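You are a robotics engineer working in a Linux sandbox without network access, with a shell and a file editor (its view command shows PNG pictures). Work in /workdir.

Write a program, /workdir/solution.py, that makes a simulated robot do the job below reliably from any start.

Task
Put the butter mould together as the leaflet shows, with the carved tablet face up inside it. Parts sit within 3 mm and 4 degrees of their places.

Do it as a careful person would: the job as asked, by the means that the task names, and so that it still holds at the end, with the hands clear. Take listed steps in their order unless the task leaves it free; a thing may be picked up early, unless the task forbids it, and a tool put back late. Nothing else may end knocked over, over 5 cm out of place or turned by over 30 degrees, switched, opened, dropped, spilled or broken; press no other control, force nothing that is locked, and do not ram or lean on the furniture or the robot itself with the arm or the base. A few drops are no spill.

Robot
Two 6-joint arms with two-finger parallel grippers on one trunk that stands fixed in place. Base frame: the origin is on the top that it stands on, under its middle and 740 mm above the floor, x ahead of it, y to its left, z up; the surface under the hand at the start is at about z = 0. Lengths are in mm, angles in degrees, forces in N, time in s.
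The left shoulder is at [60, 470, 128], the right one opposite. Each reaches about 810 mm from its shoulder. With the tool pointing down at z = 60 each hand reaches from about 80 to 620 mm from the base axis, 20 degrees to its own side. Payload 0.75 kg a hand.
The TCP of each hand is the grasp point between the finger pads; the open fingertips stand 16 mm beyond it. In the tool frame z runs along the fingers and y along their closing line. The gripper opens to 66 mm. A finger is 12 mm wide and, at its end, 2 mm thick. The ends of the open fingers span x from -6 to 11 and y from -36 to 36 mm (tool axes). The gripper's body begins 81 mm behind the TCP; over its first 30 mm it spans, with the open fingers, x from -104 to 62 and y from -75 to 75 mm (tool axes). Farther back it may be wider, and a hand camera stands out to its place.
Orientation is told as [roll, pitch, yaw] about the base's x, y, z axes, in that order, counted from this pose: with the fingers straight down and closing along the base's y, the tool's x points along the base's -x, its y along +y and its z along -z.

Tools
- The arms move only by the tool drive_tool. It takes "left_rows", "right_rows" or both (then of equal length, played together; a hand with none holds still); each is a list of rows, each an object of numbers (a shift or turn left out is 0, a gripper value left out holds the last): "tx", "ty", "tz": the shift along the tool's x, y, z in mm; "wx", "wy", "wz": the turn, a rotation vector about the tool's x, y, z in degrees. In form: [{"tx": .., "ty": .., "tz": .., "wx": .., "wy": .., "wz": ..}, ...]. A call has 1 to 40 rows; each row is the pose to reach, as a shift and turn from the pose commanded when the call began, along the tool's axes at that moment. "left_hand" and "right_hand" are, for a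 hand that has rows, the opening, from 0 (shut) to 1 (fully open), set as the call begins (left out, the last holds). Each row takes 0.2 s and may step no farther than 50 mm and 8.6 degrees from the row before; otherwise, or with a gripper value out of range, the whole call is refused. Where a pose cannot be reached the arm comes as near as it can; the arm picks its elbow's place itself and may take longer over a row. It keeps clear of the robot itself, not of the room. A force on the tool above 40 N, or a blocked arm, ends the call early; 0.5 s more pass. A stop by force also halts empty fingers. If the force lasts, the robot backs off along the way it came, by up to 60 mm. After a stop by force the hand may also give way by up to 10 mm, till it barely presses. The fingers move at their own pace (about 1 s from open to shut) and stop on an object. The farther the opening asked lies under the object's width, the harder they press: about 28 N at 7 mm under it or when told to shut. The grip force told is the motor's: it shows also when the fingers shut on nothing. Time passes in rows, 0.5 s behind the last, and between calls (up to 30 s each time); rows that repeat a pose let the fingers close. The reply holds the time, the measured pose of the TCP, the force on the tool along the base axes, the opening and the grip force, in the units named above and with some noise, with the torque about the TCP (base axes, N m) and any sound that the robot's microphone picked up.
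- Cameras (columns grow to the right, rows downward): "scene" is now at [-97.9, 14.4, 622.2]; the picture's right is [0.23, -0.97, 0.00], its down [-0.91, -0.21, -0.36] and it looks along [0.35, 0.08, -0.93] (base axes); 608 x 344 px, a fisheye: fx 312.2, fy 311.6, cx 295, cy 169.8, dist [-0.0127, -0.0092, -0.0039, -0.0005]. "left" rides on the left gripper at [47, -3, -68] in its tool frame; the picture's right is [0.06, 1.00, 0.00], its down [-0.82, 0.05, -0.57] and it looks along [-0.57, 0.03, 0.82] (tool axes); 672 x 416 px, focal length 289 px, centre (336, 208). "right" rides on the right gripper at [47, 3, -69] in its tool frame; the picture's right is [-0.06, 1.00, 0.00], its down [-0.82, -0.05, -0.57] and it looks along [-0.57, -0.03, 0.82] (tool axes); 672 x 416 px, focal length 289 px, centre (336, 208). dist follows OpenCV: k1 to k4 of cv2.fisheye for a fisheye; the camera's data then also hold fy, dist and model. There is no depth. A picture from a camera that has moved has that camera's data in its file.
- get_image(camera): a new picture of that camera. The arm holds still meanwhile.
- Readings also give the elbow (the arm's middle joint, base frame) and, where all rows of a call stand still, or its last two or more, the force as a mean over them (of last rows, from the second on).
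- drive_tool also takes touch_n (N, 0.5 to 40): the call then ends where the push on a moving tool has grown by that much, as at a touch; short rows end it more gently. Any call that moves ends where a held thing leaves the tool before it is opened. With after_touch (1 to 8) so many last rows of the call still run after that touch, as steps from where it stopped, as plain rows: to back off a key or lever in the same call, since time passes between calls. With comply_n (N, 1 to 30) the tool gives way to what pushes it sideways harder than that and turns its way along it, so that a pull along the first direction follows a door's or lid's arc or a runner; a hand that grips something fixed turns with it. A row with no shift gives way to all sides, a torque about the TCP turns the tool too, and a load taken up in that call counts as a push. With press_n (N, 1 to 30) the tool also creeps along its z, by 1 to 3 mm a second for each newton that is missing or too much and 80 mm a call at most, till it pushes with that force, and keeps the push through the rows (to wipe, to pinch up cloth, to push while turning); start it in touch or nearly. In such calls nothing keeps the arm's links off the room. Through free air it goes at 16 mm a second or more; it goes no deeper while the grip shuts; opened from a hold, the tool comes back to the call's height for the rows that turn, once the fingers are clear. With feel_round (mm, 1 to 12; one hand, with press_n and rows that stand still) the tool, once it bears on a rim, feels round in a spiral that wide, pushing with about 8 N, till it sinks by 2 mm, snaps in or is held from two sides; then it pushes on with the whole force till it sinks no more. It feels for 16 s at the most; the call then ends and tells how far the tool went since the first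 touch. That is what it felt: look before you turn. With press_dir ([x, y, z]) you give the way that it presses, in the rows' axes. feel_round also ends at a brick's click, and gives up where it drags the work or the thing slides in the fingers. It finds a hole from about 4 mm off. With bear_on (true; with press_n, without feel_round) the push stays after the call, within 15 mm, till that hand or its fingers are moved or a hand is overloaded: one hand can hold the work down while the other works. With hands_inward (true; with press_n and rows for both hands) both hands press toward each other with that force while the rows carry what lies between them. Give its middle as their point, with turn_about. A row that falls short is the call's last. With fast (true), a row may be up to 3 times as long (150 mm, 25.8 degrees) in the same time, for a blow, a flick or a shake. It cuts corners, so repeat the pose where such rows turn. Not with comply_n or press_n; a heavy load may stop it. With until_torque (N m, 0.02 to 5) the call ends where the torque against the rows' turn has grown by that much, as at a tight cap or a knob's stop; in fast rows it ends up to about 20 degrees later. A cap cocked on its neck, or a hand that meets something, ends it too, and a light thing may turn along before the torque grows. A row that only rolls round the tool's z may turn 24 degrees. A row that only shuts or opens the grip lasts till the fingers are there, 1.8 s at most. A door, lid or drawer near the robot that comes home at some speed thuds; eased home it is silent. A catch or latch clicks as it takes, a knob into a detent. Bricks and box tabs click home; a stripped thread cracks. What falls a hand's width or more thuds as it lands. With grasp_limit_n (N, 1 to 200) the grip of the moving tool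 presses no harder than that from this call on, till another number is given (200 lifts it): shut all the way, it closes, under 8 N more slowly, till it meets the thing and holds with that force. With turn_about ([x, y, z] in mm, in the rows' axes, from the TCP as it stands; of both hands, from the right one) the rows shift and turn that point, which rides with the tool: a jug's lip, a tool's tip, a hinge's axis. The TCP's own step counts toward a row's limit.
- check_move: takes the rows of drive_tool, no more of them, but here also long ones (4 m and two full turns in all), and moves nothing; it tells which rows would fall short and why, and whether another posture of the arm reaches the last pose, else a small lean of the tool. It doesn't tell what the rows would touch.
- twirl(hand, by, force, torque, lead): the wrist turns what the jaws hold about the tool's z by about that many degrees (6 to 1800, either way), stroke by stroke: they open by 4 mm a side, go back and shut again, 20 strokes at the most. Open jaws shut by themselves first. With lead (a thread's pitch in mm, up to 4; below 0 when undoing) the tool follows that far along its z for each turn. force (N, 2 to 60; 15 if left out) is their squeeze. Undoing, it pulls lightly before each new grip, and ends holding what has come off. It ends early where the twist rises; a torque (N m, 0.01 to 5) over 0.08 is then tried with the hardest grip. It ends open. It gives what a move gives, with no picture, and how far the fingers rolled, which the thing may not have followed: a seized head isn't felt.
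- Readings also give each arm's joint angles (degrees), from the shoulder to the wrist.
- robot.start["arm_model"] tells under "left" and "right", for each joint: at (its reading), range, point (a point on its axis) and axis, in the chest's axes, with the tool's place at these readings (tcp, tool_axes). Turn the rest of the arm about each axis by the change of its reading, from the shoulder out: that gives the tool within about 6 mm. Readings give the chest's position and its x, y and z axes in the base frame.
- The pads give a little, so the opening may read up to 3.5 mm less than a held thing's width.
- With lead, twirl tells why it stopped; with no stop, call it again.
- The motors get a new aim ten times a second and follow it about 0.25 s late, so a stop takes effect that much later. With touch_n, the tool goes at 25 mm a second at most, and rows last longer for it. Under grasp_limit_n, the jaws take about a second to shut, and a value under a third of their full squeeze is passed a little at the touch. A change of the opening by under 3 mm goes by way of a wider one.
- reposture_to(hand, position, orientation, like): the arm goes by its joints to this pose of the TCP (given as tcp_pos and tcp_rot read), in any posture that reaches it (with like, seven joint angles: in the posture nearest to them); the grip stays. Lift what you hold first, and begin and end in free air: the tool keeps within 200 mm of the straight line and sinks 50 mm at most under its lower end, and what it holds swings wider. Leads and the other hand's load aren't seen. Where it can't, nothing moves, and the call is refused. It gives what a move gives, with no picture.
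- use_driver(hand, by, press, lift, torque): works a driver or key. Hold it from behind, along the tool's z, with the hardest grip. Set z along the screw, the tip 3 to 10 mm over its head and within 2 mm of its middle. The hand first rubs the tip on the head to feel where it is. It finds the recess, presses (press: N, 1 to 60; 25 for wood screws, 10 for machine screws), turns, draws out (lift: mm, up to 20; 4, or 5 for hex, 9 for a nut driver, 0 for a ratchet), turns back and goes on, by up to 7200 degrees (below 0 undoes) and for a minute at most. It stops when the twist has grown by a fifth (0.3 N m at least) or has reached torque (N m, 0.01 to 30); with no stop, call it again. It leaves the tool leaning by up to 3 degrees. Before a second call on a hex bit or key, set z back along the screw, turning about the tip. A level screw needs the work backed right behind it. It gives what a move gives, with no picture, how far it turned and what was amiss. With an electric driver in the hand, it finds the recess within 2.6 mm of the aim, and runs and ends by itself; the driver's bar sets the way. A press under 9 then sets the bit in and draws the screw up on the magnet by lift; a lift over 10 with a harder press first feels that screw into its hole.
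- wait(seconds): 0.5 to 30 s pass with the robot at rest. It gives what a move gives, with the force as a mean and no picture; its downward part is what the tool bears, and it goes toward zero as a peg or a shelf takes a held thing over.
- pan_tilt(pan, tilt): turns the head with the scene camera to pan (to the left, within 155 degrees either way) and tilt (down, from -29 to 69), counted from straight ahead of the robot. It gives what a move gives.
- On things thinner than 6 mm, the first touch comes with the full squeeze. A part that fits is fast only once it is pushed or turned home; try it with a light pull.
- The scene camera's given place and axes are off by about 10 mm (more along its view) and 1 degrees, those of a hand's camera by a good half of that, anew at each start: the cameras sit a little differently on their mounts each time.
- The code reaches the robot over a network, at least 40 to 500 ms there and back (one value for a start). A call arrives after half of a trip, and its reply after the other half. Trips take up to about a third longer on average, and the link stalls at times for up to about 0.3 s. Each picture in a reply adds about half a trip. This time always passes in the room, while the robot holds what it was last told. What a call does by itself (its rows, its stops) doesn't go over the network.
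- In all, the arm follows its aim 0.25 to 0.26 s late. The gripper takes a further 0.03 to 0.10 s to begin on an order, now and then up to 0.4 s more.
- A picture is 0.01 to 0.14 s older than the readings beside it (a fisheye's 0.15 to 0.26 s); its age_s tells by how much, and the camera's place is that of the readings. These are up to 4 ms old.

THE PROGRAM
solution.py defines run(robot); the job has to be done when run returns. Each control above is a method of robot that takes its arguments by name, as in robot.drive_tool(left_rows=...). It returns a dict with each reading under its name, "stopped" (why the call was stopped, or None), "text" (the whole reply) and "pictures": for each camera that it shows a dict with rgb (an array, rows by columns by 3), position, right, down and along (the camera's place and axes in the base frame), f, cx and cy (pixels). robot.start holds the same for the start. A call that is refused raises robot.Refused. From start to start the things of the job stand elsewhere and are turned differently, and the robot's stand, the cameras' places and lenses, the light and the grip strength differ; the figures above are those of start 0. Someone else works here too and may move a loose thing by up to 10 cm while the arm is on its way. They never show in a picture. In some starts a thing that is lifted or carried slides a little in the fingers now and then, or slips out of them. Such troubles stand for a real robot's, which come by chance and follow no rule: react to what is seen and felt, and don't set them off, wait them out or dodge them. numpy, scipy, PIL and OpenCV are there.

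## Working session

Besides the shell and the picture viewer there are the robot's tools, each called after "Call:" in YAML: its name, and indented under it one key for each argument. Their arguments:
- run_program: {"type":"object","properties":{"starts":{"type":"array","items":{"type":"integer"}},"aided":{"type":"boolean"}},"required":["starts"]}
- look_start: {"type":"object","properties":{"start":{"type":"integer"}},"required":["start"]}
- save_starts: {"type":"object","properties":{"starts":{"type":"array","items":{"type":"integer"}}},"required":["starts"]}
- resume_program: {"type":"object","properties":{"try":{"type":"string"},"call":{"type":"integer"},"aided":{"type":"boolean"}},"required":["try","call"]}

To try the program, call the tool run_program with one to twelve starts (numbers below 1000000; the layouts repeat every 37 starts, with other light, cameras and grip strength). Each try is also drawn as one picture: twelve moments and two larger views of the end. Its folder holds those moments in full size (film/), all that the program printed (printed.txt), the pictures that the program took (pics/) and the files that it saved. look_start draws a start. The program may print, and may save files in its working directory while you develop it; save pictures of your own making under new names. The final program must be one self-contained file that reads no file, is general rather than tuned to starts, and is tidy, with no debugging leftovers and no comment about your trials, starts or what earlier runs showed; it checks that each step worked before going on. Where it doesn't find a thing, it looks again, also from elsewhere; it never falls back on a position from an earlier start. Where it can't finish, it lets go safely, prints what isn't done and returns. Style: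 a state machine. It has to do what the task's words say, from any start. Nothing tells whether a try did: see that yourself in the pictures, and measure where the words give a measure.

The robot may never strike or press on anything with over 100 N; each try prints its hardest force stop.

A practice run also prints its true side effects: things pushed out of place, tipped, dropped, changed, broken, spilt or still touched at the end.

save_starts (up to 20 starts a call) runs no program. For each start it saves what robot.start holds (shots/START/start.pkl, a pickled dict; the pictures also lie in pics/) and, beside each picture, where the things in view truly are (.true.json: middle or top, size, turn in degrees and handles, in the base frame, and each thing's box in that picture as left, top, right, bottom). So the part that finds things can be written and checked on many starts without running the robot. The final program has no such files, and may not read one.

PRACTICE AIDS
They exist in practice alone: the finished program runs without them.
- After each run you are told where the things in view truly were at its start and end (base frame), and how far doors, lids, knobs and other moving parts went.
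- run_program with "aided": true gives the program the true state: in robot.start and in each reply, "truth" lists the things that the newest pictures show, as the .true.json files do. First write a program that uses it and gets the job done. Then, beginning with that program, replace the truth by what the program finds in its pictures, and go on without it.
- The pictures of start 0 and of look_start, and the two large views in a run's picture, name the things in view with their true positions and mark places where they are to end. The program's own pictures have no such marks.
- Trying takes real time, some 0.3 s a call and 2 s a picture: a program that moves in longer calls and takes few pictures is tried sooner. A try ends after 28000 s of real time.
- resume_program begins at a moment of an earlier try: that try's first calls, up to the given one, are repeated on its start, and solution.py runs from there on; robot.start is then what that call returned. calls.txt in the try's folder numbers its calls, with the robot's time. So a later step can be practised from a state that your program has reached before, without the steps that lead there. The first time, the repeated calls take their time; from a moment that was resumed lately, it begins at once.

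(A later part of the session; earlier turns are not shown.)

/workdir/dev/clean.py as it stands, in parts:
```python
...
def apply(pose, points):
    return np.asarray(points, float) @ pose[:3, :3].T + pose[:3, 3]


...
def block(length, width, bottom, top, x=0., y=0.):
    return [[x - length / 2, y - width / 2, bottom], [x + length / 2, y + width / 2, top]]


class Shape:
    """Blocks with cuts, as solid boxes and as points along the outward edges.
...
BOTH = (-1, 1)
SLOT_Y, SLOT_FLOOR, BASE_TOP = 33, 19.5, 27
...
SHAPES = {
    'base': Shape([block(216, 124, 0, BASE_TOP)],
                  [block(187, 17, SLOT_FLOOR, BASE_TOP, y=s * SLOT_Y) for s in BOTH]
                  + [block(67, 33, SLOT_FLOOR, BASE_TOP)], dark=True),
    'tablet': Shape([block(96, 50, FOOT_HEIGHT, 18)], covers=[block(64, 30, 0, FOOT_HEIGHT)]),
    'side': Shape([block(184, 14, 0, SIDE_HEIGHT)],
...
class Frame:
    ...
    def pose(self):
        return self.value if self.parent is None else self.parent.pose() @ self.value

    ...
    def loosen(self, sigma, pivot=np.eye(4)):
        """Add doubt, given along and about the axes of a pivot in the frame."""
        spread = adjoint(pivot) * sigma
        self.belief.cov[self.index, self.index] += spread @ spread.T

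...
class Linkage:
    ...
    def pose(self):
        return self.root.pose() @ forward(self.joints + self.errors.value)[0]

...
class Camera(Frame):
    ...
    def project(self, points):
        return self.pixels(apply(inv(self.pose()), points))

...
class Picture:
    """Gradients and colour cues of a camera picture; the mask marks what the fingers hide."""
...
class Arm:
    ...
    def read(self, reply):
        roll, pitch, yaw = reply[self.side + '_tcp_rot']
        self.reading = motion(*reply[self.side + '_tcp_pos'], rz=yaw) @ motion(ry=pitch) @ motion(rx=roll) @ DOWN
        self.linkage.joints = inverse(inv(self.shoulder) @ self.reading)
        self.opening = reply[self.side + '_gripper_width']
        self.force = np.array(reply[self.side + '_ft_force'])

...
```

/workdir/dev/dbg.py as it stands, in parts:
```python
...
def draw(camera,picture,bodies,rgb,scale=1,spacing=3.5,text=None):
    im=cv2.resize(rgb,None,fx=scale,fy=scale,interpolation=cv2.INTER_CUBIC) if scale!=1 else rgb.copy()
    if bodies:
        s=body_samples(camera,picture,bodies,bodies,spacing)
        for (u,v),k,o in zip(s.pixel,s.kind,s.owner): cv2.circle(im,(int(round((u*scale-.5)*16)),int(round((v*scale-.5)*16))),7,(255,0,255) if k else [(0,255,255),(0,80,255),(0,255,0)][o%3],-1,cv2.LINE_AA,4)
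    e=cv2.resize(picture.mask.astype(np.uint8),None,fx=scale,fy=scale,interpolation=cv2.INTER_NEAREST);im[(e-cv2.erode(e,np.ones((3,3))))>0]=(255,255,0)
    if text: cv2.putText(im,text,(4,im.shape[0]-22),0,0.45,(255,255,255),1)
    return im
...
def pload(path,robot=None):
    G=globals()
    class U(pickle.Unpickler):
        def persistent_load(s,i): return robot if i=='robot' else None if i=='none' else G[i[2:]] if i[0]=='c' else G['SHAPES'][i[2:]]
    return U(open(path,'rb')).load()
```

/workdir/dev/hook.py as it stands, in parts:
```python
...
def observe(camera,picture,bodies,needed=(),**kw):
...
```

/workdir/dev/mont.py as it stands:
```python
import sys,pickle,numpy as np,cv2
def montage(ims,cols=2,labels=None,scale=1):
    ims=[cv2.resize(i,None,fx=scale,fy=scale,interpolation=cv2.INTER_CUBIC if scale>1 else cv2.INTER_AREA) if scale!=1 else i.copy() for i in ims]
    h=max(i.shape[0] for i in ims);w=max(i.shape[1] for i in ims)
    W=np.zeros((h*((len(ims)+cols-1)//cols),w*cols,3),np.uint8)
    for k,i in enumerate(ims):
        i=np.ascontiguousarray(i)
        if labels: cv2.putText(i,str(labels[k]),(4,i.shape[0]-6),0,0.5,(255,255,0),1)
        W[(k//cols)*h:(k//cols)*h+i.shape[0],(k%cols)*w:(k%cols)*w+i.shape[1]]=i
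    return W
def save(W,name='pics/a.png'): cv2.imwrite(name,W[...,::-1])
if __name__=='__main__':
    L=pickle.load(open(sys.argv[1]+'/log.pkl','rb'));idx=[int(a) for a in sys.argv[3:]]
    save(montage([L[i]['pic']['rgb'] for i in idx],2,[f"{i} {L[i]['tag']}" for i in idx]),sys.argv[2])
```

View /workdir/start0/pics/000_scene.png

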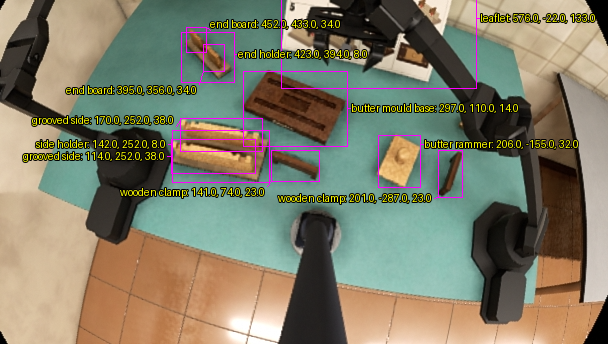

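```bash
cd /workdir; cat > dev/env.py <<'E'
import glob as _g
for _f in sorted(_g.glob('/workdir/dev/src/[1-9]_*.py')): exec(open(_f).read())
exec(open('/workdir/dev/dbg.py').read())
def gam(rgb,g=.6): return (255*(rgb/255.)**g).astype(np.uint8)
def loadpic(run,n):
    d=glob.glob(f'/workdir/runs/{run}')[0]
    cam,bodies,needed,kw,m=pload(f'{d}/ov/{n:03d}.pkl');rgb=cv2.imread(f'{d}/ov/{n:03d}.png')[...,::-1].copy()
    mask=np.unpackbits(m)[:rgb.shape[0]*rgb.shape[1]].reshape(rgb.shape[:2])>0
    return cam,bodies,needed,kw,Picture(rgb,mask),rgb
E
cat > dev/t.py <<'E'
exec(open('/workdir/dev/env.py').read())
ims=[]
for n in (5,7):
    cam,bodies,needed,kw,pic,rgb=loadpic('010_start1',n)
    observe(cam,pic,bodies,needed)
    ims.append(draw(cam,pic,bodies,gam(rgb),scale=2,spacing=7))
save(montage(ims,1))
E
python3 dev/t.py
```

```text
(no output)
```

View /workdir/pics/a.png

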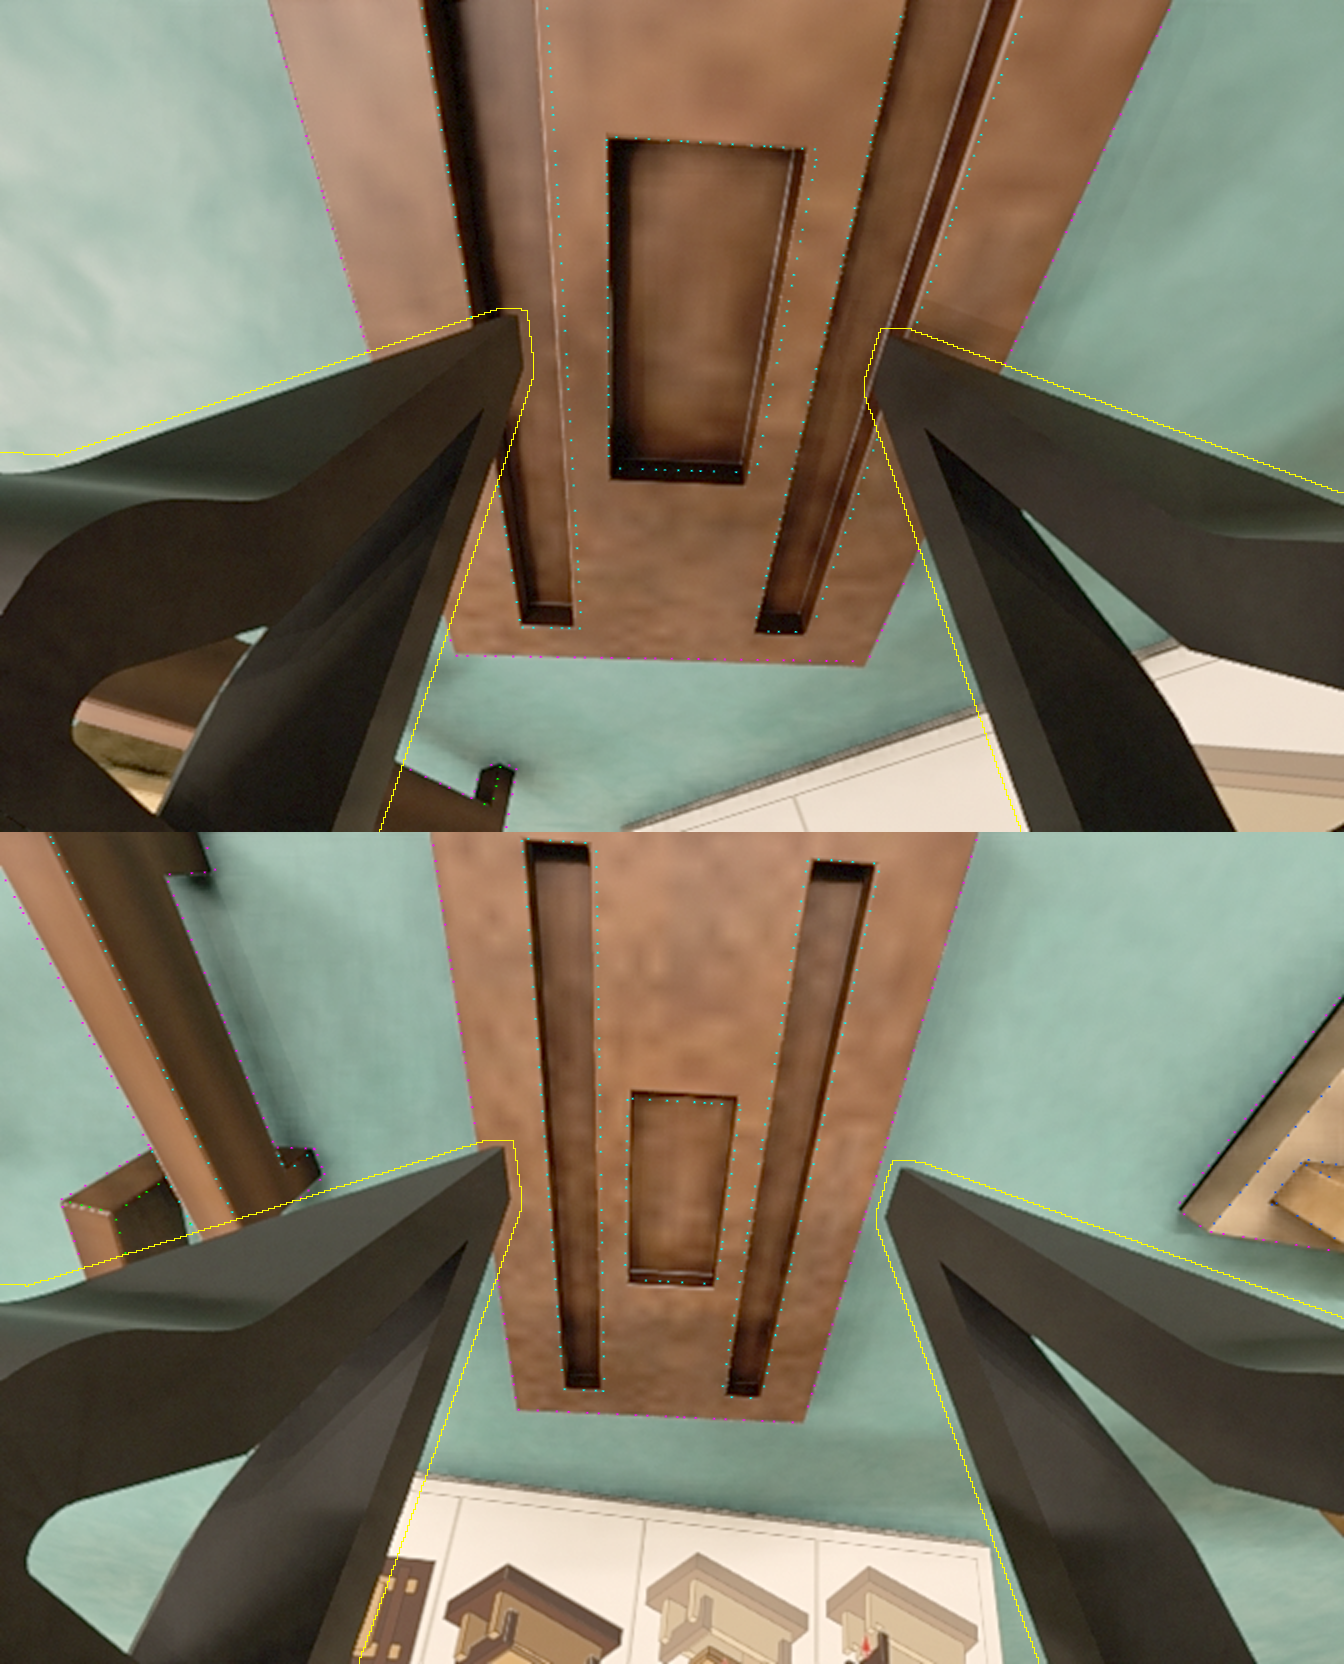

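```bash
cd /workdir; cat dev/geo.py; python3 - <<'E'
import json
print(json.load(open('/workdir/shots/1/pics/000_scene.true.json')) if False else '')
import glob
f=glob.glob('/workdir/shots/1/**/*scene*.true.json',recursive=True)[0]
for t in json.load(open(f)):print(t)
E
```

```text
exec(open('/workdir/dev/lib0.py').read())
import cv2
from scipy.optimize import least_squares
import sys; sys.path.insert(0,'/workdir/dev')
from mont import montage,save
def T_(R=np.eye(3),p=(0,0,0)):
    T=np.eye(4);T[:3,:3]=R;T[:3,3]=p;return T
inv=np.linalg.inv
def xf(T,P): return P@T[:3,:3].T+T[:3,3]
def exp6(v): return T_(rv(v[3:]),v[:3])
def box(cx,cy,lx,ly,z0,z1): return [[cx-lx/2,cy-ly/2,z0],[cx+lx/2,cy+ly/2,z1]]
class Shape:
    def __init__(s,solids,cuts=(),step=3.,like=None):
        B=np.array(list(solids)+list(cuts),float);ns=len(solids)
        if like is None:
            s.src=[np.unique(B[:,:,a].ravel().round(4),return_index=True)[1] for a in range(3)]
        else: s.src=like.src
        g=[B[:,:,a].ravel()[s.src[a]] for a in range(3)]
        if like is None:
            C=np.stack(np.meshgrid(*[(x[1:]+x[:-1])/2 for x in g],indexing='ij'),-1)
            ins=((C[...,None,:]>B[:,0])&(C[...,None,:]<B[:,1])).all(-1)
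            F=ins[...,:ns].any(-1)&~ins[...,ns:].any(-1)
            s.F=F;Fp=np.pad(F,1);I=[];D=[];K=[]
            for a in range(3):
                b,c=[k for k in range(3) if k!=a]
                G=np.moveaxis(Fp,(a,b,c),(0,1,2))[1:-1]
                n=G[:,:-1,:-1]*1+G[:,1:,:-1]+G[:,:-1,1:]+G[:,1:,1:]
                for i,j,k in np.argwhere(n%2==1):
                    m=max(1,int(round((g[a][i+1]-g[a][i])/step)))
                    for t in (np.arange(m)+.5)/m:
                        v=np.zeros(3);v[a]=i+t;v[b]=j;v[c]=k;I.append(v);D.append(np.eye(3)[a]);K.append(n[i,j,k]==1)
            s.I=np.array(I);s.D=np.array(D);s.convex=np.array(K)
        else: s.I,s.D,s.F,s.convex=like.I,like.D,like.F,like.convex
        s.P=np.stack([np.interp(s.I[:,a],np.arange(len(g[a])),g[a]) for a in range(3)],1)
        if like is None:
            F=s.F.copy();bx=[]
            for i,j,k in np.argwhere(F):
                if not F[i,j,k]: continue
                i2,j2,k2=i+1,j+1,k+1
                while i2<F.shape[0] and s.F[i2,j,k]:i2+=1
                while j2<F.shape[1] and s.F[i:i2,j2,k].all():j2+=1
                while k2<F.shape[2] and s.F[i:i2,j:j2,k2].all():k2+=1
                F[i:i2,j:j2,k:k2]=False;bx.append([[g[0][i],g[1][j],g[2][k]],[g[0][i2],g[1][j2],g[2][k2]]])
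            s.B=np.array(bx)
    def blocks(s,o,P,eps=.4):
        d=P-o;d=np.where(abs(d)<1e-9,1e-9,d)
        t0=(s.B[None,:,0]+.05-o)/d[:,None];t1=(s.B[None,:,1]-.05-o)/d[:,None]
        lo=np.minimum(t0,t1).max(-1);hi=np.maximum(t0,t1).min(-1)
        return ((lo<hi)&(lo<1-eps/np.linalg.norm(d,axis=1)[:,None])&(hi>0)).any(1)
def camT(pic): return T_(np.c_[pic['right'],pic['down'],pic['along']],pic['position'])
def proj(P,f=288.9,cx=336.,cy=208.,k=0.):
    u=P[:,:2]/P[:,2:]
    return u*(1+k*(u*u).sum(1,keepdims=True))*f+[cx,cy]
def m_base(sl=186,sw=16.5,sy=33,sd=10,pl=66,pw=32,pd=8): return [box(0,0,216,124,0,27)],[box(0,sy,sl,sw,27-sd,27),box(0,-sy,sl,sw,27-sd,27),box(0,0,pl,pw,27-pd,27)]
def m_side(nx=72,nw=16,nd=12,gx=54,gw=12,gd=6,g0=0): return [box(0,0,184,14,0,64)],[box(s*nx,0,nw,14,64-nd,64) for s in(1,-1)]+[box(s*gx,7-gd/2,gw,gd,g0,64) for s in(1,-1)]
def m_end(l=61,w=10): return [box(0,0,l,w,0,56)],[]
def m_clamp(l=105,gap=83,h=24): return [box(0,0,14,l,0,46)],[box(0,0,14,gap,0,h)]
def m_tablet(fl=64,fw=30,fh=8): return [box(0,0,96,50,fh,18),box(0,0,fl,fw,0,fh)],[]
def m_rammer(fl=94,fw=48,fh=12,h=20): return [box(0,0,112,68,fh,h),box(0,0,fl,fw,0,fh)],[]
def m_sh(sl=187,sw=17): return [box(0,0,210,100,0,16)],[box(0,s*28,sl,sw,6,16) for s in(1,-1)]
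def m_eh(sl=64,sw=13): return [box(0,0,190,46,0,16)],[box(s*48,0,sl,sw,6,16) for s in(1,-1)]
MOD={'butter mould base':m_base,'grooved side':m_side,'end board':m_end,'wooden clamp':m_clamp,'carved tablet':m_tablet,'butter rammer':m_rammer,'side holder':m_sh,'end holder':m_eh}
def truthT(t): return T_(Rz(t['yaw']),[t['centre'][0],t['centre'][1],t['foot_top_z'][0]])
def visible(items,i,**K):
    sh,T=items[i];P=xf(T,sh.P);ok=P[:,2]>15
    uv=proj(np.where(ok[:,None],P,[0,0,1.]),**K);ok&=(uv[:,0]>2)&(uv[:,0]<670)&(uv[:,1]>2)&(uv[:,1]<414)
    for s2,T2 in items:
        Ti=inv(T2);j=np.flatnonzero(ok)
        if len(j): ok[j[s2.blocks(Ti[:3,3],xf(Ti,P[j]))]]=False
    return ok,uv
def overlay(rgb,items,scale=1,**K):
    im=cv2.resize(rgb,None,fx=scale,fy=scale,interpolation=cv2.INTER_CUBIC)
    for i in range(len(items)):
        ok,uv=visible(items,i,**K)
        for u,v in uv[ok]: cv2.circle(im,(int(round((u*scale-.5)*16)),int(round((v*scale-.5)*16))),10,(0,255,255) if i%2 else (255,0,255),-1,cv2.LINE_AA,4)
    return im
from scipy.ndimage import map_coordinates
class Img:
    def __init__(s,rgb,mask):
        s.rgb=rgb;s.mask=mask
        a=cv2.GaussianBlur(np.sqrt(rgb.astype(np.float32)+6)*8,(0,0),0.8)
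        s.gx=cv2.Sobel(a,-1,1,0,scale=1/8);s.gy=cv2.Sobel(a,-1,0,1,scale=1/8);s._dt=None
    def dt(s):
        if s._dt is None:
            gx=cv2.GaussianBlur(s.gx,(0,0),.7);gy=cv2.GaussianBlur(s.gy,(0,0),.7)
            e=cv2.Canny((gx*20).astype(np.int16),(gy*20).astype(np.int16),30,70,L2gradient=True)>0
            e&=~s.mask
            ang=.5*np.arctan2(2*(gx*gy).sum(-1),(gx*gx-gy*gy).sum(-1))
            D=[]
            for b in range(12):
                m=e&(abs((ang-b*np.pi/12+np.pi/2)%np.pi-np.pi/2)<.26)
                d=np.minimum(cv2.distanceTransform((~m).astype(np.uint8),cv2.DIST_L2,3),10);d[s.mask]=6
                D.append(np.pad(d,1,constant_values=6))
            s._dt=np.array(D)
        return s._dt
    def search(s,uv,n,r):
        t=np.arange(-r-1,r+1.01,.5);tg=n[:,::-1]*[-1,1];g=0
        for o in (-1.5,0,1.5):
            Q=(uv[:,None]-.5+t[None,:,None]*n[:,None]+o*tg[:,None]).astype(np.float32)
            g=g+cv2.remap(s.gx,Q,None,cv2.INTER_LINEAR)*n[:,None,:1]+cv2.remap(s.gy,Q,None,cv2.INTER_LINEAR)*n[:,None,1:]
        g=np.linalg.norm(g,axis=-1)/3
        pk=(g[:,1:-1]>g[:,:-2])&(g[:,1:-1]>=g[:,2:])&(g[:,1:-1]>1.0)
        sc=np.where(pk,np.minimum(g[:,1:-1],8)**.8*np.exp(-.5*(t[1:-1]/(.6*r))**2),0)
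        j=sc.argmax(1)+1;i=np.arange(len(uv));a,b,c=g[i,j-1],g[i,j],g[i,j+1]
        off=t[j]+.25*(a-c)/np.minimum(a-2*b+c,-1e-6)
        return np.where(sc.max(1)>0,off,0),np.where(sc.max(1)>0,b,0)
def points(img,items,use=None,**K):
    out=[]
    for i,(sh,T) in enumerate(items):
        if use is not None and i not in use: continue
        ok,uv=visible(items,i,**K);j=np.flatnonzero(ok)
        j=j[~img.mask[uv[j,1].astype(int),uv[j,0].astype(int)]]
        P=xf(T,sh.P[j]);d=proj(P+.1*sh.D[j]@T[:3,:3].T,**K)-uv[j];l=np.linalg.norm(d,axis=1)
        g=l*10>.3*288.9/np.linalg.norm(P,axis=1)
        out.append((i,j[g],P[g],uv[j][g],(d/l[:,None])[g][:,::-1]*[1,-1]))
    return out
def cat(pts): return [np.concatenate([p[k] for p in pts]) for k in (2,3,4)]
def coarse(img,items,rng=9,top=4):
    P,uv,n=cat(points(img,items));k=np.linspace(0,len(P)-1,min(400,len(P))).astype(int);P,n=P[k],n[k]
    g=np.arange(-rng,rng+.1,1.);W=np.stack(np.meshgrid(g,g,np.arange(-rng-1,rng+1.1,2.),indexing='ij'),-1).reshape(-1,3)
    Q=np.einsum('kij,nj->kni',rv(W).astype(np.float32),P.astype(np.float32));q=Q[...,:2]/np.maximum(Q[...,2:],1)*288.9+[337,209]
    b=np.round((np.arctan2(n[:,1],n[:,0])[None]+np.radians(W[:,2:]))*12/np.pi).astype(int)%12
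    c=img.dt()[b,np.clip(q[...,1],0,417).astype(int),np.clip(q[...,0],0,673).astype(int)].mean(1)
    out=[]
    for _ in range(top):
        i=c.argmin();out.append(T_(rv(W[i])));c[np.linalg.norm((W-W[i])*[1,1,.5],axis=1)<2.5]=99
    return out
def refine(img,items,radii=(10,8,6,4,3,2,2),**K):
    D=np.eye(4)
    for r in radii:
        it=[(s,D@T) for s,T in items];P,uv,n=cat(points(img,it,**K))
        if len(P)<10: return D,0
        off,g=img.search(uv,n,r);w0=np.minimum(g/5,1)
        J=np.stack([((proj(xf(exp6(e*.01),P),**K)-uv)*n).sum(1)*100 for e in np.eye(6)],1)
        x=np.zeros(6)
        for _ in range(6):
            w=w0/(1+((J@x-off)/(r*.25))**2)**1.5
            x=np.linalg.solve(J.T@(J*w[:,None])+np.diag([.02]*3+[.1]*3),J.T@(w*off))
        D=exp6(x)@D
    return D,float((w0*np.exp(-.5*((J@x-off)/.8)**2)).mean())

time_s
things
```

```bash
cd /workdir; cat > dev/t.py <<'E'
exec(open('/workdir/dev/env.py').read())
def base(sl=185,sw=15,pl=71,pw=31): return Shape([block(216, 124, 0, BASE_TOP)],[block(sl, sw, SLOT_FLOOR, BASE_TOP, y=s * SLOT_Y) for s in BOTH]+ [block(pl, pw, SLOT_FLOOR, BASE_TOP)], dark=True)
SHAPES['base']=base()
ims=[]
for n in (4,5,6,7):
    cam,bodies,needed,kw,pic,rgb=loadpic('010_start1',n)
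    b=needed[0];b.loosen((2,2,2,1,1,1))
    print(observe(cam,pic,bodies,needed)[b])
    s=6
    x,y=np.meshgrid(np.arange(-115,115,1/s)+.5/s,np.arange(-30*0-66,66,1/s)+.5/s)
    P=apply(b.pose(),np.stack([x,y,np.full_like(x,27)],-1))
    im=cv2.remap(gam(rgb),(cam.project(P)-.5).astype(np.float32),None,cv2.INTER_CUBIC)
    for lo,hi in [block(216,124,0,0),block(185,15,0,0,y=33),block(185,15,0,0,y=-33),block(71,31,0,0)]:
        for u in np.arange(lo[0],hi[0],4):
            for v in (lo[1],hi[1]): cv2.circle(im,(int((u+115)*s),int((v+66)*s)),1,(0,255,255),-1)
        for v in np.arange(lo[1],hi[1],4):
            for u in (lo[0],hi[0]): cv2.circle(im,(int((u+115)*s),int((v+66)*s)),1,(0,255,255),-1)
    ims.append(im)
save(montage([ims[1],ims[3]],1))
E
python3 dev/t.py
```

```text
Sight(count=np.int64(511), share=np.float64(0.9980430528375733))
Sight(count=np.int64(665), share=np.float64(0.9699248120300752))
Sight(count=np.int64(621), share=np.float64(0.998389694041868))
Sight(count=np.int64(622), share=np.float64(1.0))
```

View /workdir/pics/a.png

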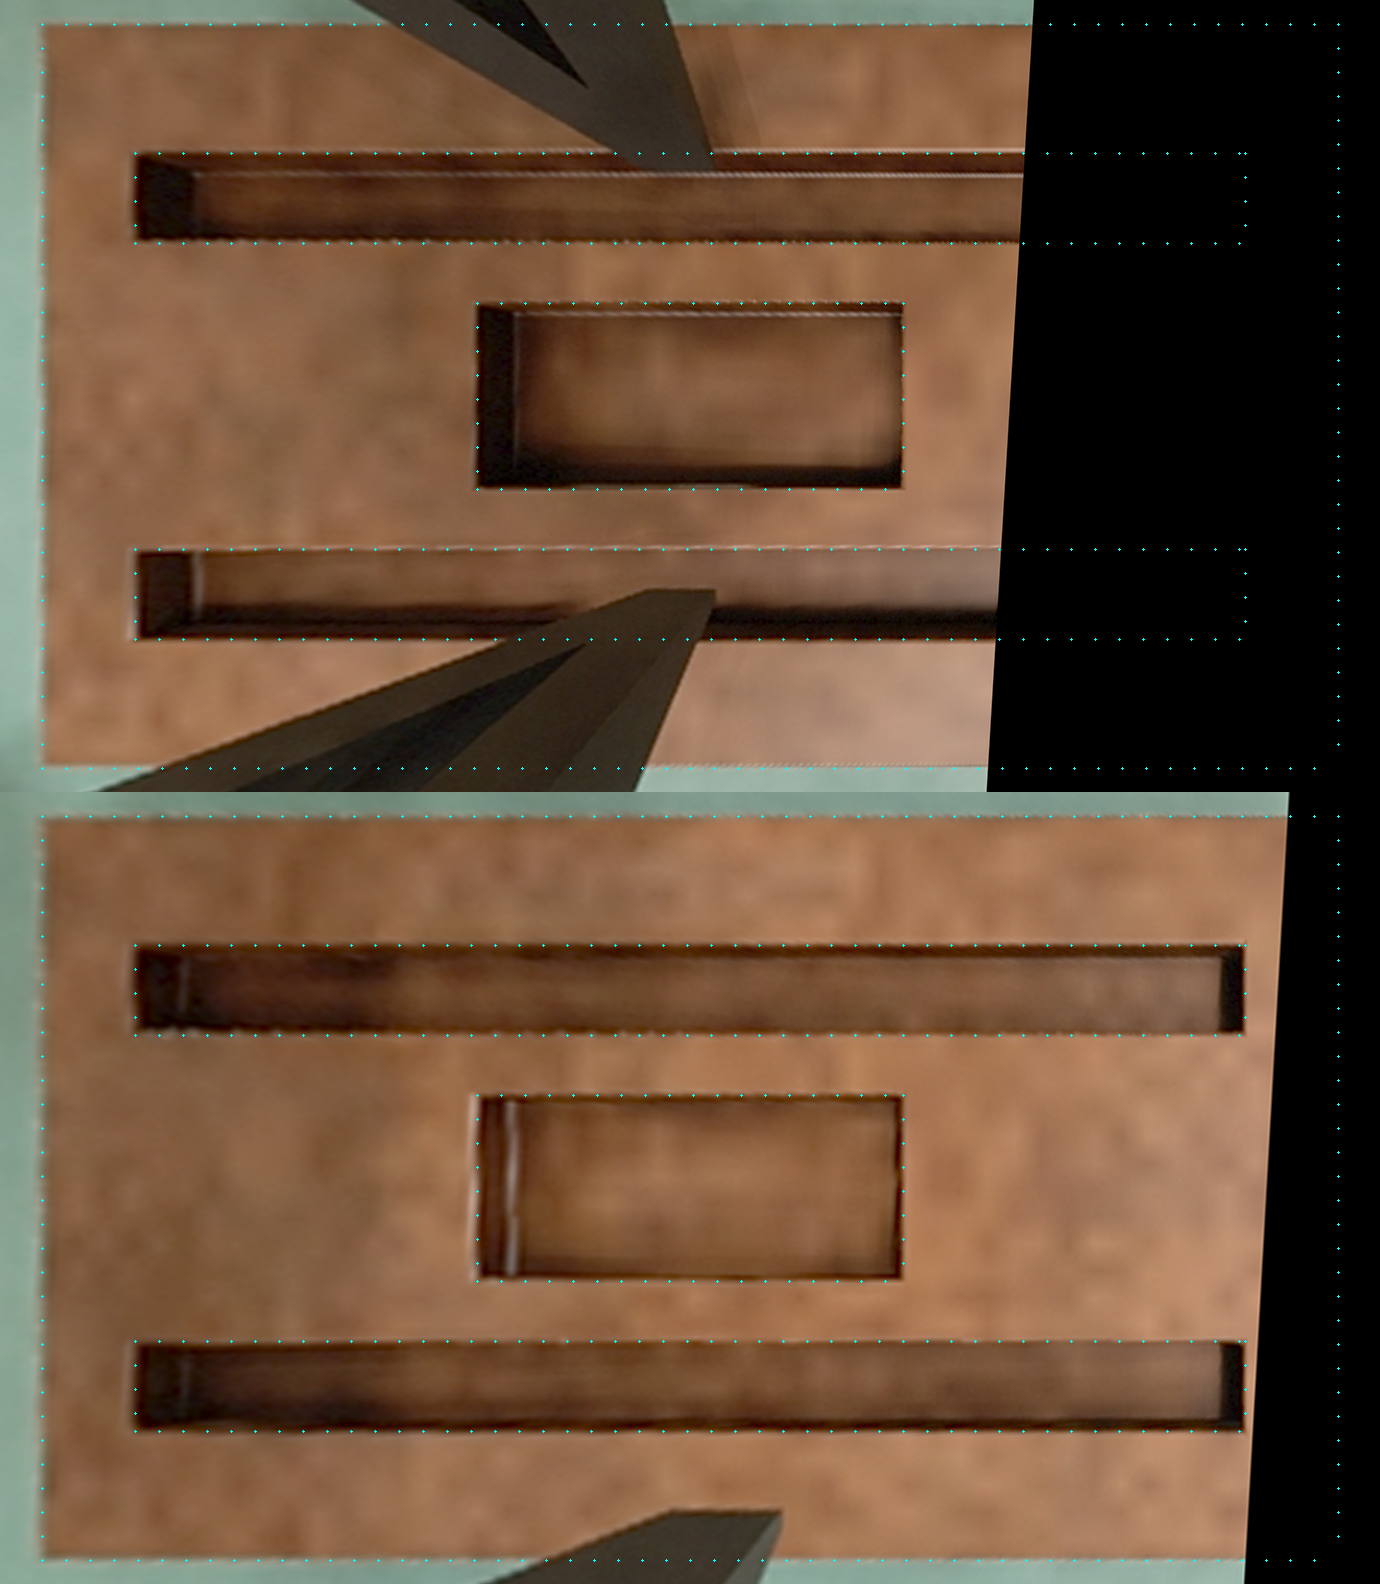

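```bash
cd /workdir; python3 - <<'E'
import pickle,numpy as np
for f in ('res005','ba005left','ba005right'):
    try:
        r=pickle.load(open(f'dev/{f}.pkl','rb'));print(f,type(r),len(r),[ (type(x),len(x)) for x in (r if not isinstance(r,dict) else r.values())][:5]); 
        if f!='res005':print(r[0],r[3])
        else: print(list(r)[:50] if isinstance(r,dict) else '')
    except Exception as e:print(f,e)
L=pickle.load(open('runs/005_start1/log.pkl','rb'))
print(len(L),L[5].keys());print([(i,l['tag']) for i,l in enumerate(L) if l.get('pic')])
E
```

```text
res005 <class 'tuple'> 2 [(<class 'list'>, 40), (<class 'dict'>, 2)]

ba005left <class 'tuple'> 5 [(<class 'list'>, 24), (<class 'dict'>, 8), (<class 'list'>, 24), (<class 'list'>, 11), (<class 'numpy.ndarray'>, 4)]
[0, 1, 2, 3, 4, 5, 6, 7, 8, 9, 10, 11, 12, 13, 14, 15, 16, 17, 18, 19, 20, 21, 22, 23] [array([[ 6.22537631e-01,  7.82589866e-01, -1.08533895e-06,
         2.14375079e+02],
       [-7.82589866e-01,  6.22537631e-01,  5.41897133e-06,
         5.43975757e+01],
       [ 4.91649639e-06, -2.52413831e-06,  1.00000000e+00,
        -1.50539692e-05],
       [ 0.00000000e+00,  0.00000000e+00,  0.00000000e+00,
         1.00000000e+00]]), array([[  -0.37460659,    0.92718385,    0.        ,  307.        ],
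       [  -0.92718385,   -0.37460659,    0.        , -358.        ],
       [   0.        ,    0.        ,    1.        ,    0.        ],
       [   0.        ,    0.        ,    0.        ,    1.        ]]), array([[-9.18326090e-02,  9.95774381e-01, -3.92404549e-04,
         1.54845451e+02],
       [-9.95774200e-01, -9.18328618e-02, -6.84021772e-04,
         3.11401643e+02],
       [-7.17166990e-04,  3.27930822e-04,  9.99999689e-01,
         6.06115509e+00],
       [ 0.00000000e+00,  0.00000000e+00,  0.00000000e+00,
         1.00000000e+00]]), array([[ 1.90461557e-01,  9.81670174e-01, -6.93282412e-03,
         3.10244676e+02],
       [-9.81694639e-01,  1.90458062e-01, -1.16704269e-03,
         4.17226068e+02],
       [ 1.74761243e-04,  7.02819305e-03,  9.99975287e-01,
         6.01447993e+00],
       [ 0.00000000e+00,  0.00000000e+00,  0.00000000e+00,
         1.00000000e+00]]), array([[ 3.70356876e-02,  9.99313944e-01,  7.38450920e-07,
         1.77225141e+02],
       [-9.99313944e-01,  3.70356876e-02,  3.99629031e-07,
        -1.27154146e+02],
       [ 3.72005825e-07, -7.52744837e-07,  1.00000000e+00,
        -3.86786399e-05],
       [ 0.00000000e+00,  0.00000000e+00,  0.00000000e+00,
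         1.00000000e+00]]), array([[-9.21800228e-02,  9.95707667e-01,  8.31181198e-03,
         2.10118382e+02],
       [-9.95741998e-01, -9.21696814e-02, -1.61958285e-03,
         3.06285092e+02],
       [-8.46533997e-04, -8.42571345e-03,  9.99964145e-01,
         6.07121172e+00],
       [ 0.00000000e+00,  0.00000000e+00,  0.00000000e+00,
         1.00000000e+00]]), array([[ 1.95096272e-01,  9.80426242e-01, -2.64920385e-02,
         3.29837654e+02],
       [-9.80784014e-01,  1.95036178e-01, -4.85872914e-03,
         3.23616691e+02],
       [ 4.03280396e-04,  2.69308878e-02,  9.99637217e-01,
         6.00639306e+00],
       [ 0.00000000e+00,  0.00000000e+00,  0.00000000e+00,
         1.00000000e+00]]), array([[-2.45215913e-01,  9.69468491e-01, -2.76928378e-09,
         2.68536050e+02],
       [-9.69468491e-01, -2.45215913e-01, -3.92758793e-10,
        -1.72622590e+02],
       [-1.05983973e-09,  2.58842266e-09,  1.00000000e+00,
        -3.45409512e-07],
       [ 0.00000000e+00,  0.00000000e+00,  0.00000000e+00,
         1.00000000e+00]]), array([[ 1.56434465e-01,  9.87688341e-01,  0.00000000e+00,
         1.87000000e+02],
       [-9.87688341e-01,  1.56434465e-01,  0.00000000e+00,
        -3.00000000e+02],
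       [ 0.00000000e+00,  0.00000000e+00,  1.00000000e+00,
         0.00000000e+00],
       [ 0.00000000e+00,  0.00000000e+00,  0.00000000e+00,
         1.00000000e+00]]), array([[ 1.93735973e-01,  9.81053705e-01, -1.53235595e-06,
         3.19229180e+02],
       [-9.81053705e-01,  1.93735973e-01, -1.39406407e-07,
         3.70343381e+02],
       [ 1.60107300e-07,  1.53033152e-06,  1.00000000e+00,
        -2.74965621e-05],
       [ 0.00000000e+00,  0.00000000e+00,  0.00000000e+00,
         1.00000000e+00]]), array([[-9.17847261e-02,  9.95778873e-01,  1.59586401e-06,
         1.83157788e+02],
       [-9.95778873e-01, -9.17847261e-02,  1.80448617e-06,
         3.08626661e+02],
       [ 1.94334515e-06, -1.42350339e-06,  1.00000000e+00,
        -6.14203075e-05],
       [ 0.00000000e+00,  0.00000000e+00,  0.00000000e+00,
         1.00000000e+00]])]
ba005right <class 'tuple'> 5 [(<class 'list'>, 14), (<class 'dict'>, 8), (<class 'list'>, 14), (<class 'list'>, 11), (<class 'numpy.ndarray'>, 4)]
[24, 25, 26, 27, 28, 30, 31, 32, 33, 34, 36, 37, 38, 39] [array([[ 6.24317106e-01,  7.81171013e-01, -5.00192165e-07,
         2.14936321e+02],
       [-7.81171013e-01,  6.24317106e-01, -1.49919019e-06,
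         5.90582032e+01],
       [-8.58845396e-07,  1.32670570e-06,  1.00000000e+00,
        -2.44930506e-05],
       [ 0.00000000e+00,  0.00000000e+00,  0.00000000e+00,
         1.00000000e+00]]), array([[-3.63487580e-01,  9.31599044e-01, -1.62578662e-07,
         3.09227574e+02],
       [-9.31599044e-01, -3.63487580e-01, -3.58815415e-08,
        -3.60664493e+02],
       [-9.25225341e-08,  1.38415631e-07,  1.00000000e+00,
        -2.52522455e-07],
       [ 0.00000000e+00,  0.00000000e+00,  0.00000000e+00,
         1.00000000e+00]]), array([[-8.71557427e-02,  9.96194698e-01,  0.00000000e+00,
         1.55000000e+02],
       [-9.96194698e-01, -8.71557427e-02,  0.00000000e+00,
         3.11000000e+02],
       [ 0.00000000e+00,  0.00000000e+00,  1.00000000e+00,
         6.00000000e+00],
       [ 0.00000000e+00,  0.00000000e+00,  0.00000000e+00,
         1.00000000e+00]]), array([[ 1.90808995e-01,  9.81627183e-01,  0.00000000e+00,
         3.10000000e+02],
       [-9.81627183e-01,  1.90808995e-01,  0.00000000e+00,
         4.17000000e+02],
       [ 0.00000000e+00,  0.00000000e+00,  1.00000000e+00,
         6.00000000e+00],
       [ 0.00000000e+00,  0.00000000e+00,  0.00000000e+00,
         1.00000000e+00]]), array([[ 4.03323953e-02,  9.99186318e-01, -1.25064997e-06,
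         1.74639418e+02],
       [-9.99186318e-01,  4.03323953e-02, -9.38026708e-07,
        -1.24443194e+02],
       [-8.86821743e-07,  1.28746520e-06,  1.00000000e+00,
         2.53375111e-05],
       [ 0.00000000e+00,  0.00000000e+00,  0.00000000e+00,
         1.00000000e+00]]), array([[-8.71557427e-02,  9.96194698e-01,  0.00000000e+00,
         2.11000000e+02],
       [-9.96194698e-01, -8.71557427e-02,  0.00000000e+00,
         3.06000000e+02],
       [ 0.00000000e+00,  0.00000000e+00,  1.00000000e+00,
         6.00000000e+00],
       [ 0.00000000e+00,  0.00000000e+00,  0.00000000e+00,
         1.00000000e+00]]), array([[ 1.90808995e-01,  9.81627183e-01,  0.00000000e+00,
         3.29000000e+02],
       [-9.81627183e-01,  1.90808995e-01,  0.00000000e+00,
         3.23000000e+02],
       [ 0.00000000e+00,  0.00000000e+00,  1.00000000e+00,
         6.00000000e+00],
       [ 0.00000000e+00,  0.00000000e+00,  0.00000000e+00,
         1.00000000e+00]]), array([[-2.46791620e-01,  9.69068571e-01,  1.89811940e-07,
         2.69046483e+02],
       [-9.69068571e-01, -2.46791620e-01, -7.33360991e-07,
        -1.73045088e+02],
       [-6.63833092e-07, -3.64928133e-07,  1.00000000e+00,
        -4.52258118e-05],
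       [ 0.00000000e+00,  0.00000000e+00,  0.00000000e+00,
         1.00000000e+00]]), array([[ 1.68396427e-01,  9.85719353e-01,  2.52901990e-07,
         1.85846337e+02],
       [-9.85719353e-01,  1.68396427e-01,  4.14111342e-08,
        -3.02978623e+02],
       [-1.76803512e-09, -2.56263873e-07,  1.00000000e+00,
         4.50045969e-05],
       [ 0.00000000e+00,  0.00000000e+00,  0.00000000e+00,
         1.00000000e+00]]), array([[ 1.90808995e-01,  9.81627183e-01,  0.00000000e+00,
         3.19000000e+02],
       [-9.81627183e-01,  1.90808995e-01,  0.00000000e+00,
         3.70000000e+02],
       [ 0.00000000e+00,  0.00000000e+00,  1.00000000e+00,
         0.00000000e+00],
       [ 0.00000000e+00,  0.00000000e+00,  0.00000000e+00,
         1.00000000e+00]]), array([[-8.71557427e-02,  9.96194698e-01,  0.00000000e+00,
         1.83000000e+02],
       [-9.96194698e-01, -8.71557427e-02,  0.00000000e+00,
         3.09000000e+02],
       [ 0.00000000e+00,  0.00000000e+00,  1.00000000e+00,
         0.00000000e+00],
       [ 0.00000000e+00,  0.00000000e+00,  0.00000000e+00,
         1.00000000e+00]])]
40 dict_keys(['tag', 'side', 'pic', 'read', 'truth', 'cmd'])
[(0, 'butter mould base -141.0 0'), (1, 'butter mould base -51.0 0'), (2, 'butter mould base 39.0 0'), (3, 'butter mould base 129.0 0'), (4, 'butter mould base -141.0 0'), (5, 'butter mould base -51.0 0'), (6, 'butter mould base 39.0 0'), (7, 'butter mould base 129.0 0'), (8, 'side holder -95.0 0'), (9, 'side holder -95.0 25'), (10, 'side holder -5.0 0'), (11, 'side holder -5.0 25'), (12, 'side holder 85.0 0'), (13, 'side holder 85.0 25'), (14, 'side holder 175.0 0'), (15, 'side holder 175.0 25'), (16, 'end holder -169.0 0'), (17, 'end holder -169.0 25'), (18, 'end holder -79.0 0'), (19, 'end holder -79.0 25'), (20, 'end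 holder 11.0 0'), (21, 'end holder 11.0 25'), (22, 'end holder 101.0 0'), (23, 'end holder 101.0 25'), (24, 'wooden clamp -178.0 0'), (25, 'wooden clamp -178.0 25'), (26, 'wooden clamp -88.0 0'), (27, 'wooden clamp -88.0 25'), (28, 'wooden clamp 2.0 0'), (29, 'wooden clamp 2.0 25'), (30, 'wooden clamp 92.0 0'), (31, 'wooden clamp 92.0 25'), (32, 'butter rammer -81.0 0'), (33, 'butter rammer -81.0 25'), (34, 'butter rammer 9.0 0'), (35, 'butter rammer 9.0 25'), (36, 'carved tablet -112.0 0'), (37, 'carved tablet -112.0 20'), (38, 'carved tablet -22.0 0'), (39, 'carved tablet -22.0 20')]
```

```bash
cd /workdir; cat > dev/t.py <<'E'
exec(open('/workdir/dev/env.py').read())
L=pickle.load(open('runs/005_start1/log.pkl','rb'))
save(montage([gam(L[i]['pic']['rgb'],.7) for i in (11,19,25,27,33,35,37,39)],2))
E
python3 dev/t.py; python3 -c "
import pickle
for s in('left','right'):
    r=pickle.load(open(f'/workdir/dev/ba005{s}.pkl','rb'));print({k:{a:round(float(b),1) for a,b in v.items()} for k,v in r[1].items()},r[4])
L=pickle.load(open('/workdir/runs/005_start1/log.pkl','rb'))
for t in L[0]['truth']:print({k:v for k,v in t.items() if k!='box'})
"
```

```text
{'butter mould base': {'sl': 185.3, 'sw': 14.9, 'sy': 33.0, 'sd': 6.5, 'pl': 64.6, 'pw': 30.7, 'pd': 5.9}, 'grooved side': {'nx': 74.1, 'nw': 15.0, 'nd': 11.9, 'gx': 54.1, 'gw': 11.0, 'gd': 5.0, 'g0': 0.0}, 'end board': {'l': 59.8, 'w': 9.7}, 'wooden clamp': {'l': 104.0, 'gap': 81.9, 'h': 19.7}, 'carved tablet': {'fl': 64.0, 'fw': 30.0, 'fh': 8.0}, 'butter rammer': {'fl': 94.0, 'fw': 48.0, 'fh': 12.0, 'h': 20.0}, 'side holder': {'sl': 186.5, 'sw': 17.9}, 'end holder': {'sl': 63.2, 'sw': 12.6}} [2.89895025e+02 3.36205570e+02 2.09049863e+02 6.41374460e-05]
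{'butter mould base': {'sl': 186.6, 'sw': 17.1, 'sy': 33.1, 'sd': 12.2, 'pl': 72.2, 'pw': 30.8, 'pd': 6.4}, 'grooved side': {'nx': 72.0, 'nw': 16.0, 'nd': 12.0, 'gx': 54.0, 'gw': 12.0, 'gd': 6.0, 'g0': 0.0}, 'end board': {'l': 61.0, 'w': 10.0}, 'wooden clamp': {'l': 107.1, 'gap': 83.6, 'h': 19.4}, 'carved tablet': {'fl': 64.0, 'fw': 30.0, 'fh': 7.0}, 'butter rammer': {'fl': 84.7, 'fw': 37.7, 'fh': 16.0, 'h': 23.7}, 'side holder': {'sl': 187.0, 'sw': 17.0}, 'end holder': {'sl': 64.0, 'sw': 13.0}} [ 2.93298153e+02  3.37231519e+02  2.10212765e+02 -1.08231606e-03]
{'name': 'butter mould base', 'centre': [214.0, 55.0, 14.0], 'size': [216.0, 124.0, 27.0], 'yaw': -51.0, 'tilt': 0, 'foot_top_z': [0.0, 27.0]}
{'name': 'carved tablet', 'centre': [307.0, -358.0, 9.0], 'size': [96.0, 50.0, 18.0], 'yaw': -112.0, 'tilt': 0, 'foot_top_z': [0.0, 18.0]}
{'name': 'grooved side', 'centre': [155.0, 311.0, 38.0], 'size': [184.0, 14.0, 64.0], 'yaw': -95.0, 'tilt': 0, 'foot_top_z': [6.0, 70.0]}
{'name': 'end board', 'centre': [310.0, 417.0, 34.0], 'size': [61.0, 10.0, 56.0], 'yaw': -79.0, 'tilt': 0, 'foot_top_z': [6.0, 62.0]}
{'name': 'wooden clamp', 'centre': [177.0, -126.0, 23.0], 'size': [14.0, 105.0, 46.0], 'yaw': -88.0, 'tilt': 0, 'foot_top_z': [0.0, 46.0]}
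{'name': 'grooved side', 'centre': [211.0, 306.0, 38.0], 'size': [184.0, 14.0, 64.0], 'yaw': -95.0, 'tilt': 0, 'foot_top_z': [6.0, 70.0]}
{'name': 'end board', 'centre': [329.0, 323.0, 34.0], 'size': [61.0, 10.0, 56.0], 'yaw': -79.0, 'tilt': 0, 'foot_top_z': [6.0, 62.0]}
{'name': 'wooden clamp', 'centre': [269.0, -173.0, 23.0], 'size': [14.0, 105.0, 46.0], 'yaw': -104.0, 'tilt': 0, 'foot_top_z': [0.0, 46.0]}
{'name': 'butter rammer', 'centre': [187.0, -300.0, 32.0], 'size': [112.0, 68.0, 64.0], 'yaw': -81.0, 'tilt': 0, 'foot_top_z': [0.0, 64.0]}
{'name': 'side holder', 'centre': [183.0, 309.0, 8.0], 'size': [210.0, 100.0, 16.0], 'yaw': -95.0, 'tilt': 0, 'foot_top_z': [0.0, 16.0]}
{'name': 'leaflet', 'centre': [523.0, -6.0, 133.0], 'size': [420.0, 193.0, 265.0], 'yaw': -98.0, 'tilt': 0, 'foot_top_z': [0.0, 265.0]}
{'name': 'end holder', 'centre': [319.0, 370.0, 8.0], 'size': [190.0, 46.0, 16.0], 'yaw': -79.0, 'tilt': 0, 'foot_top_z': [0.0, 16.0]}
```

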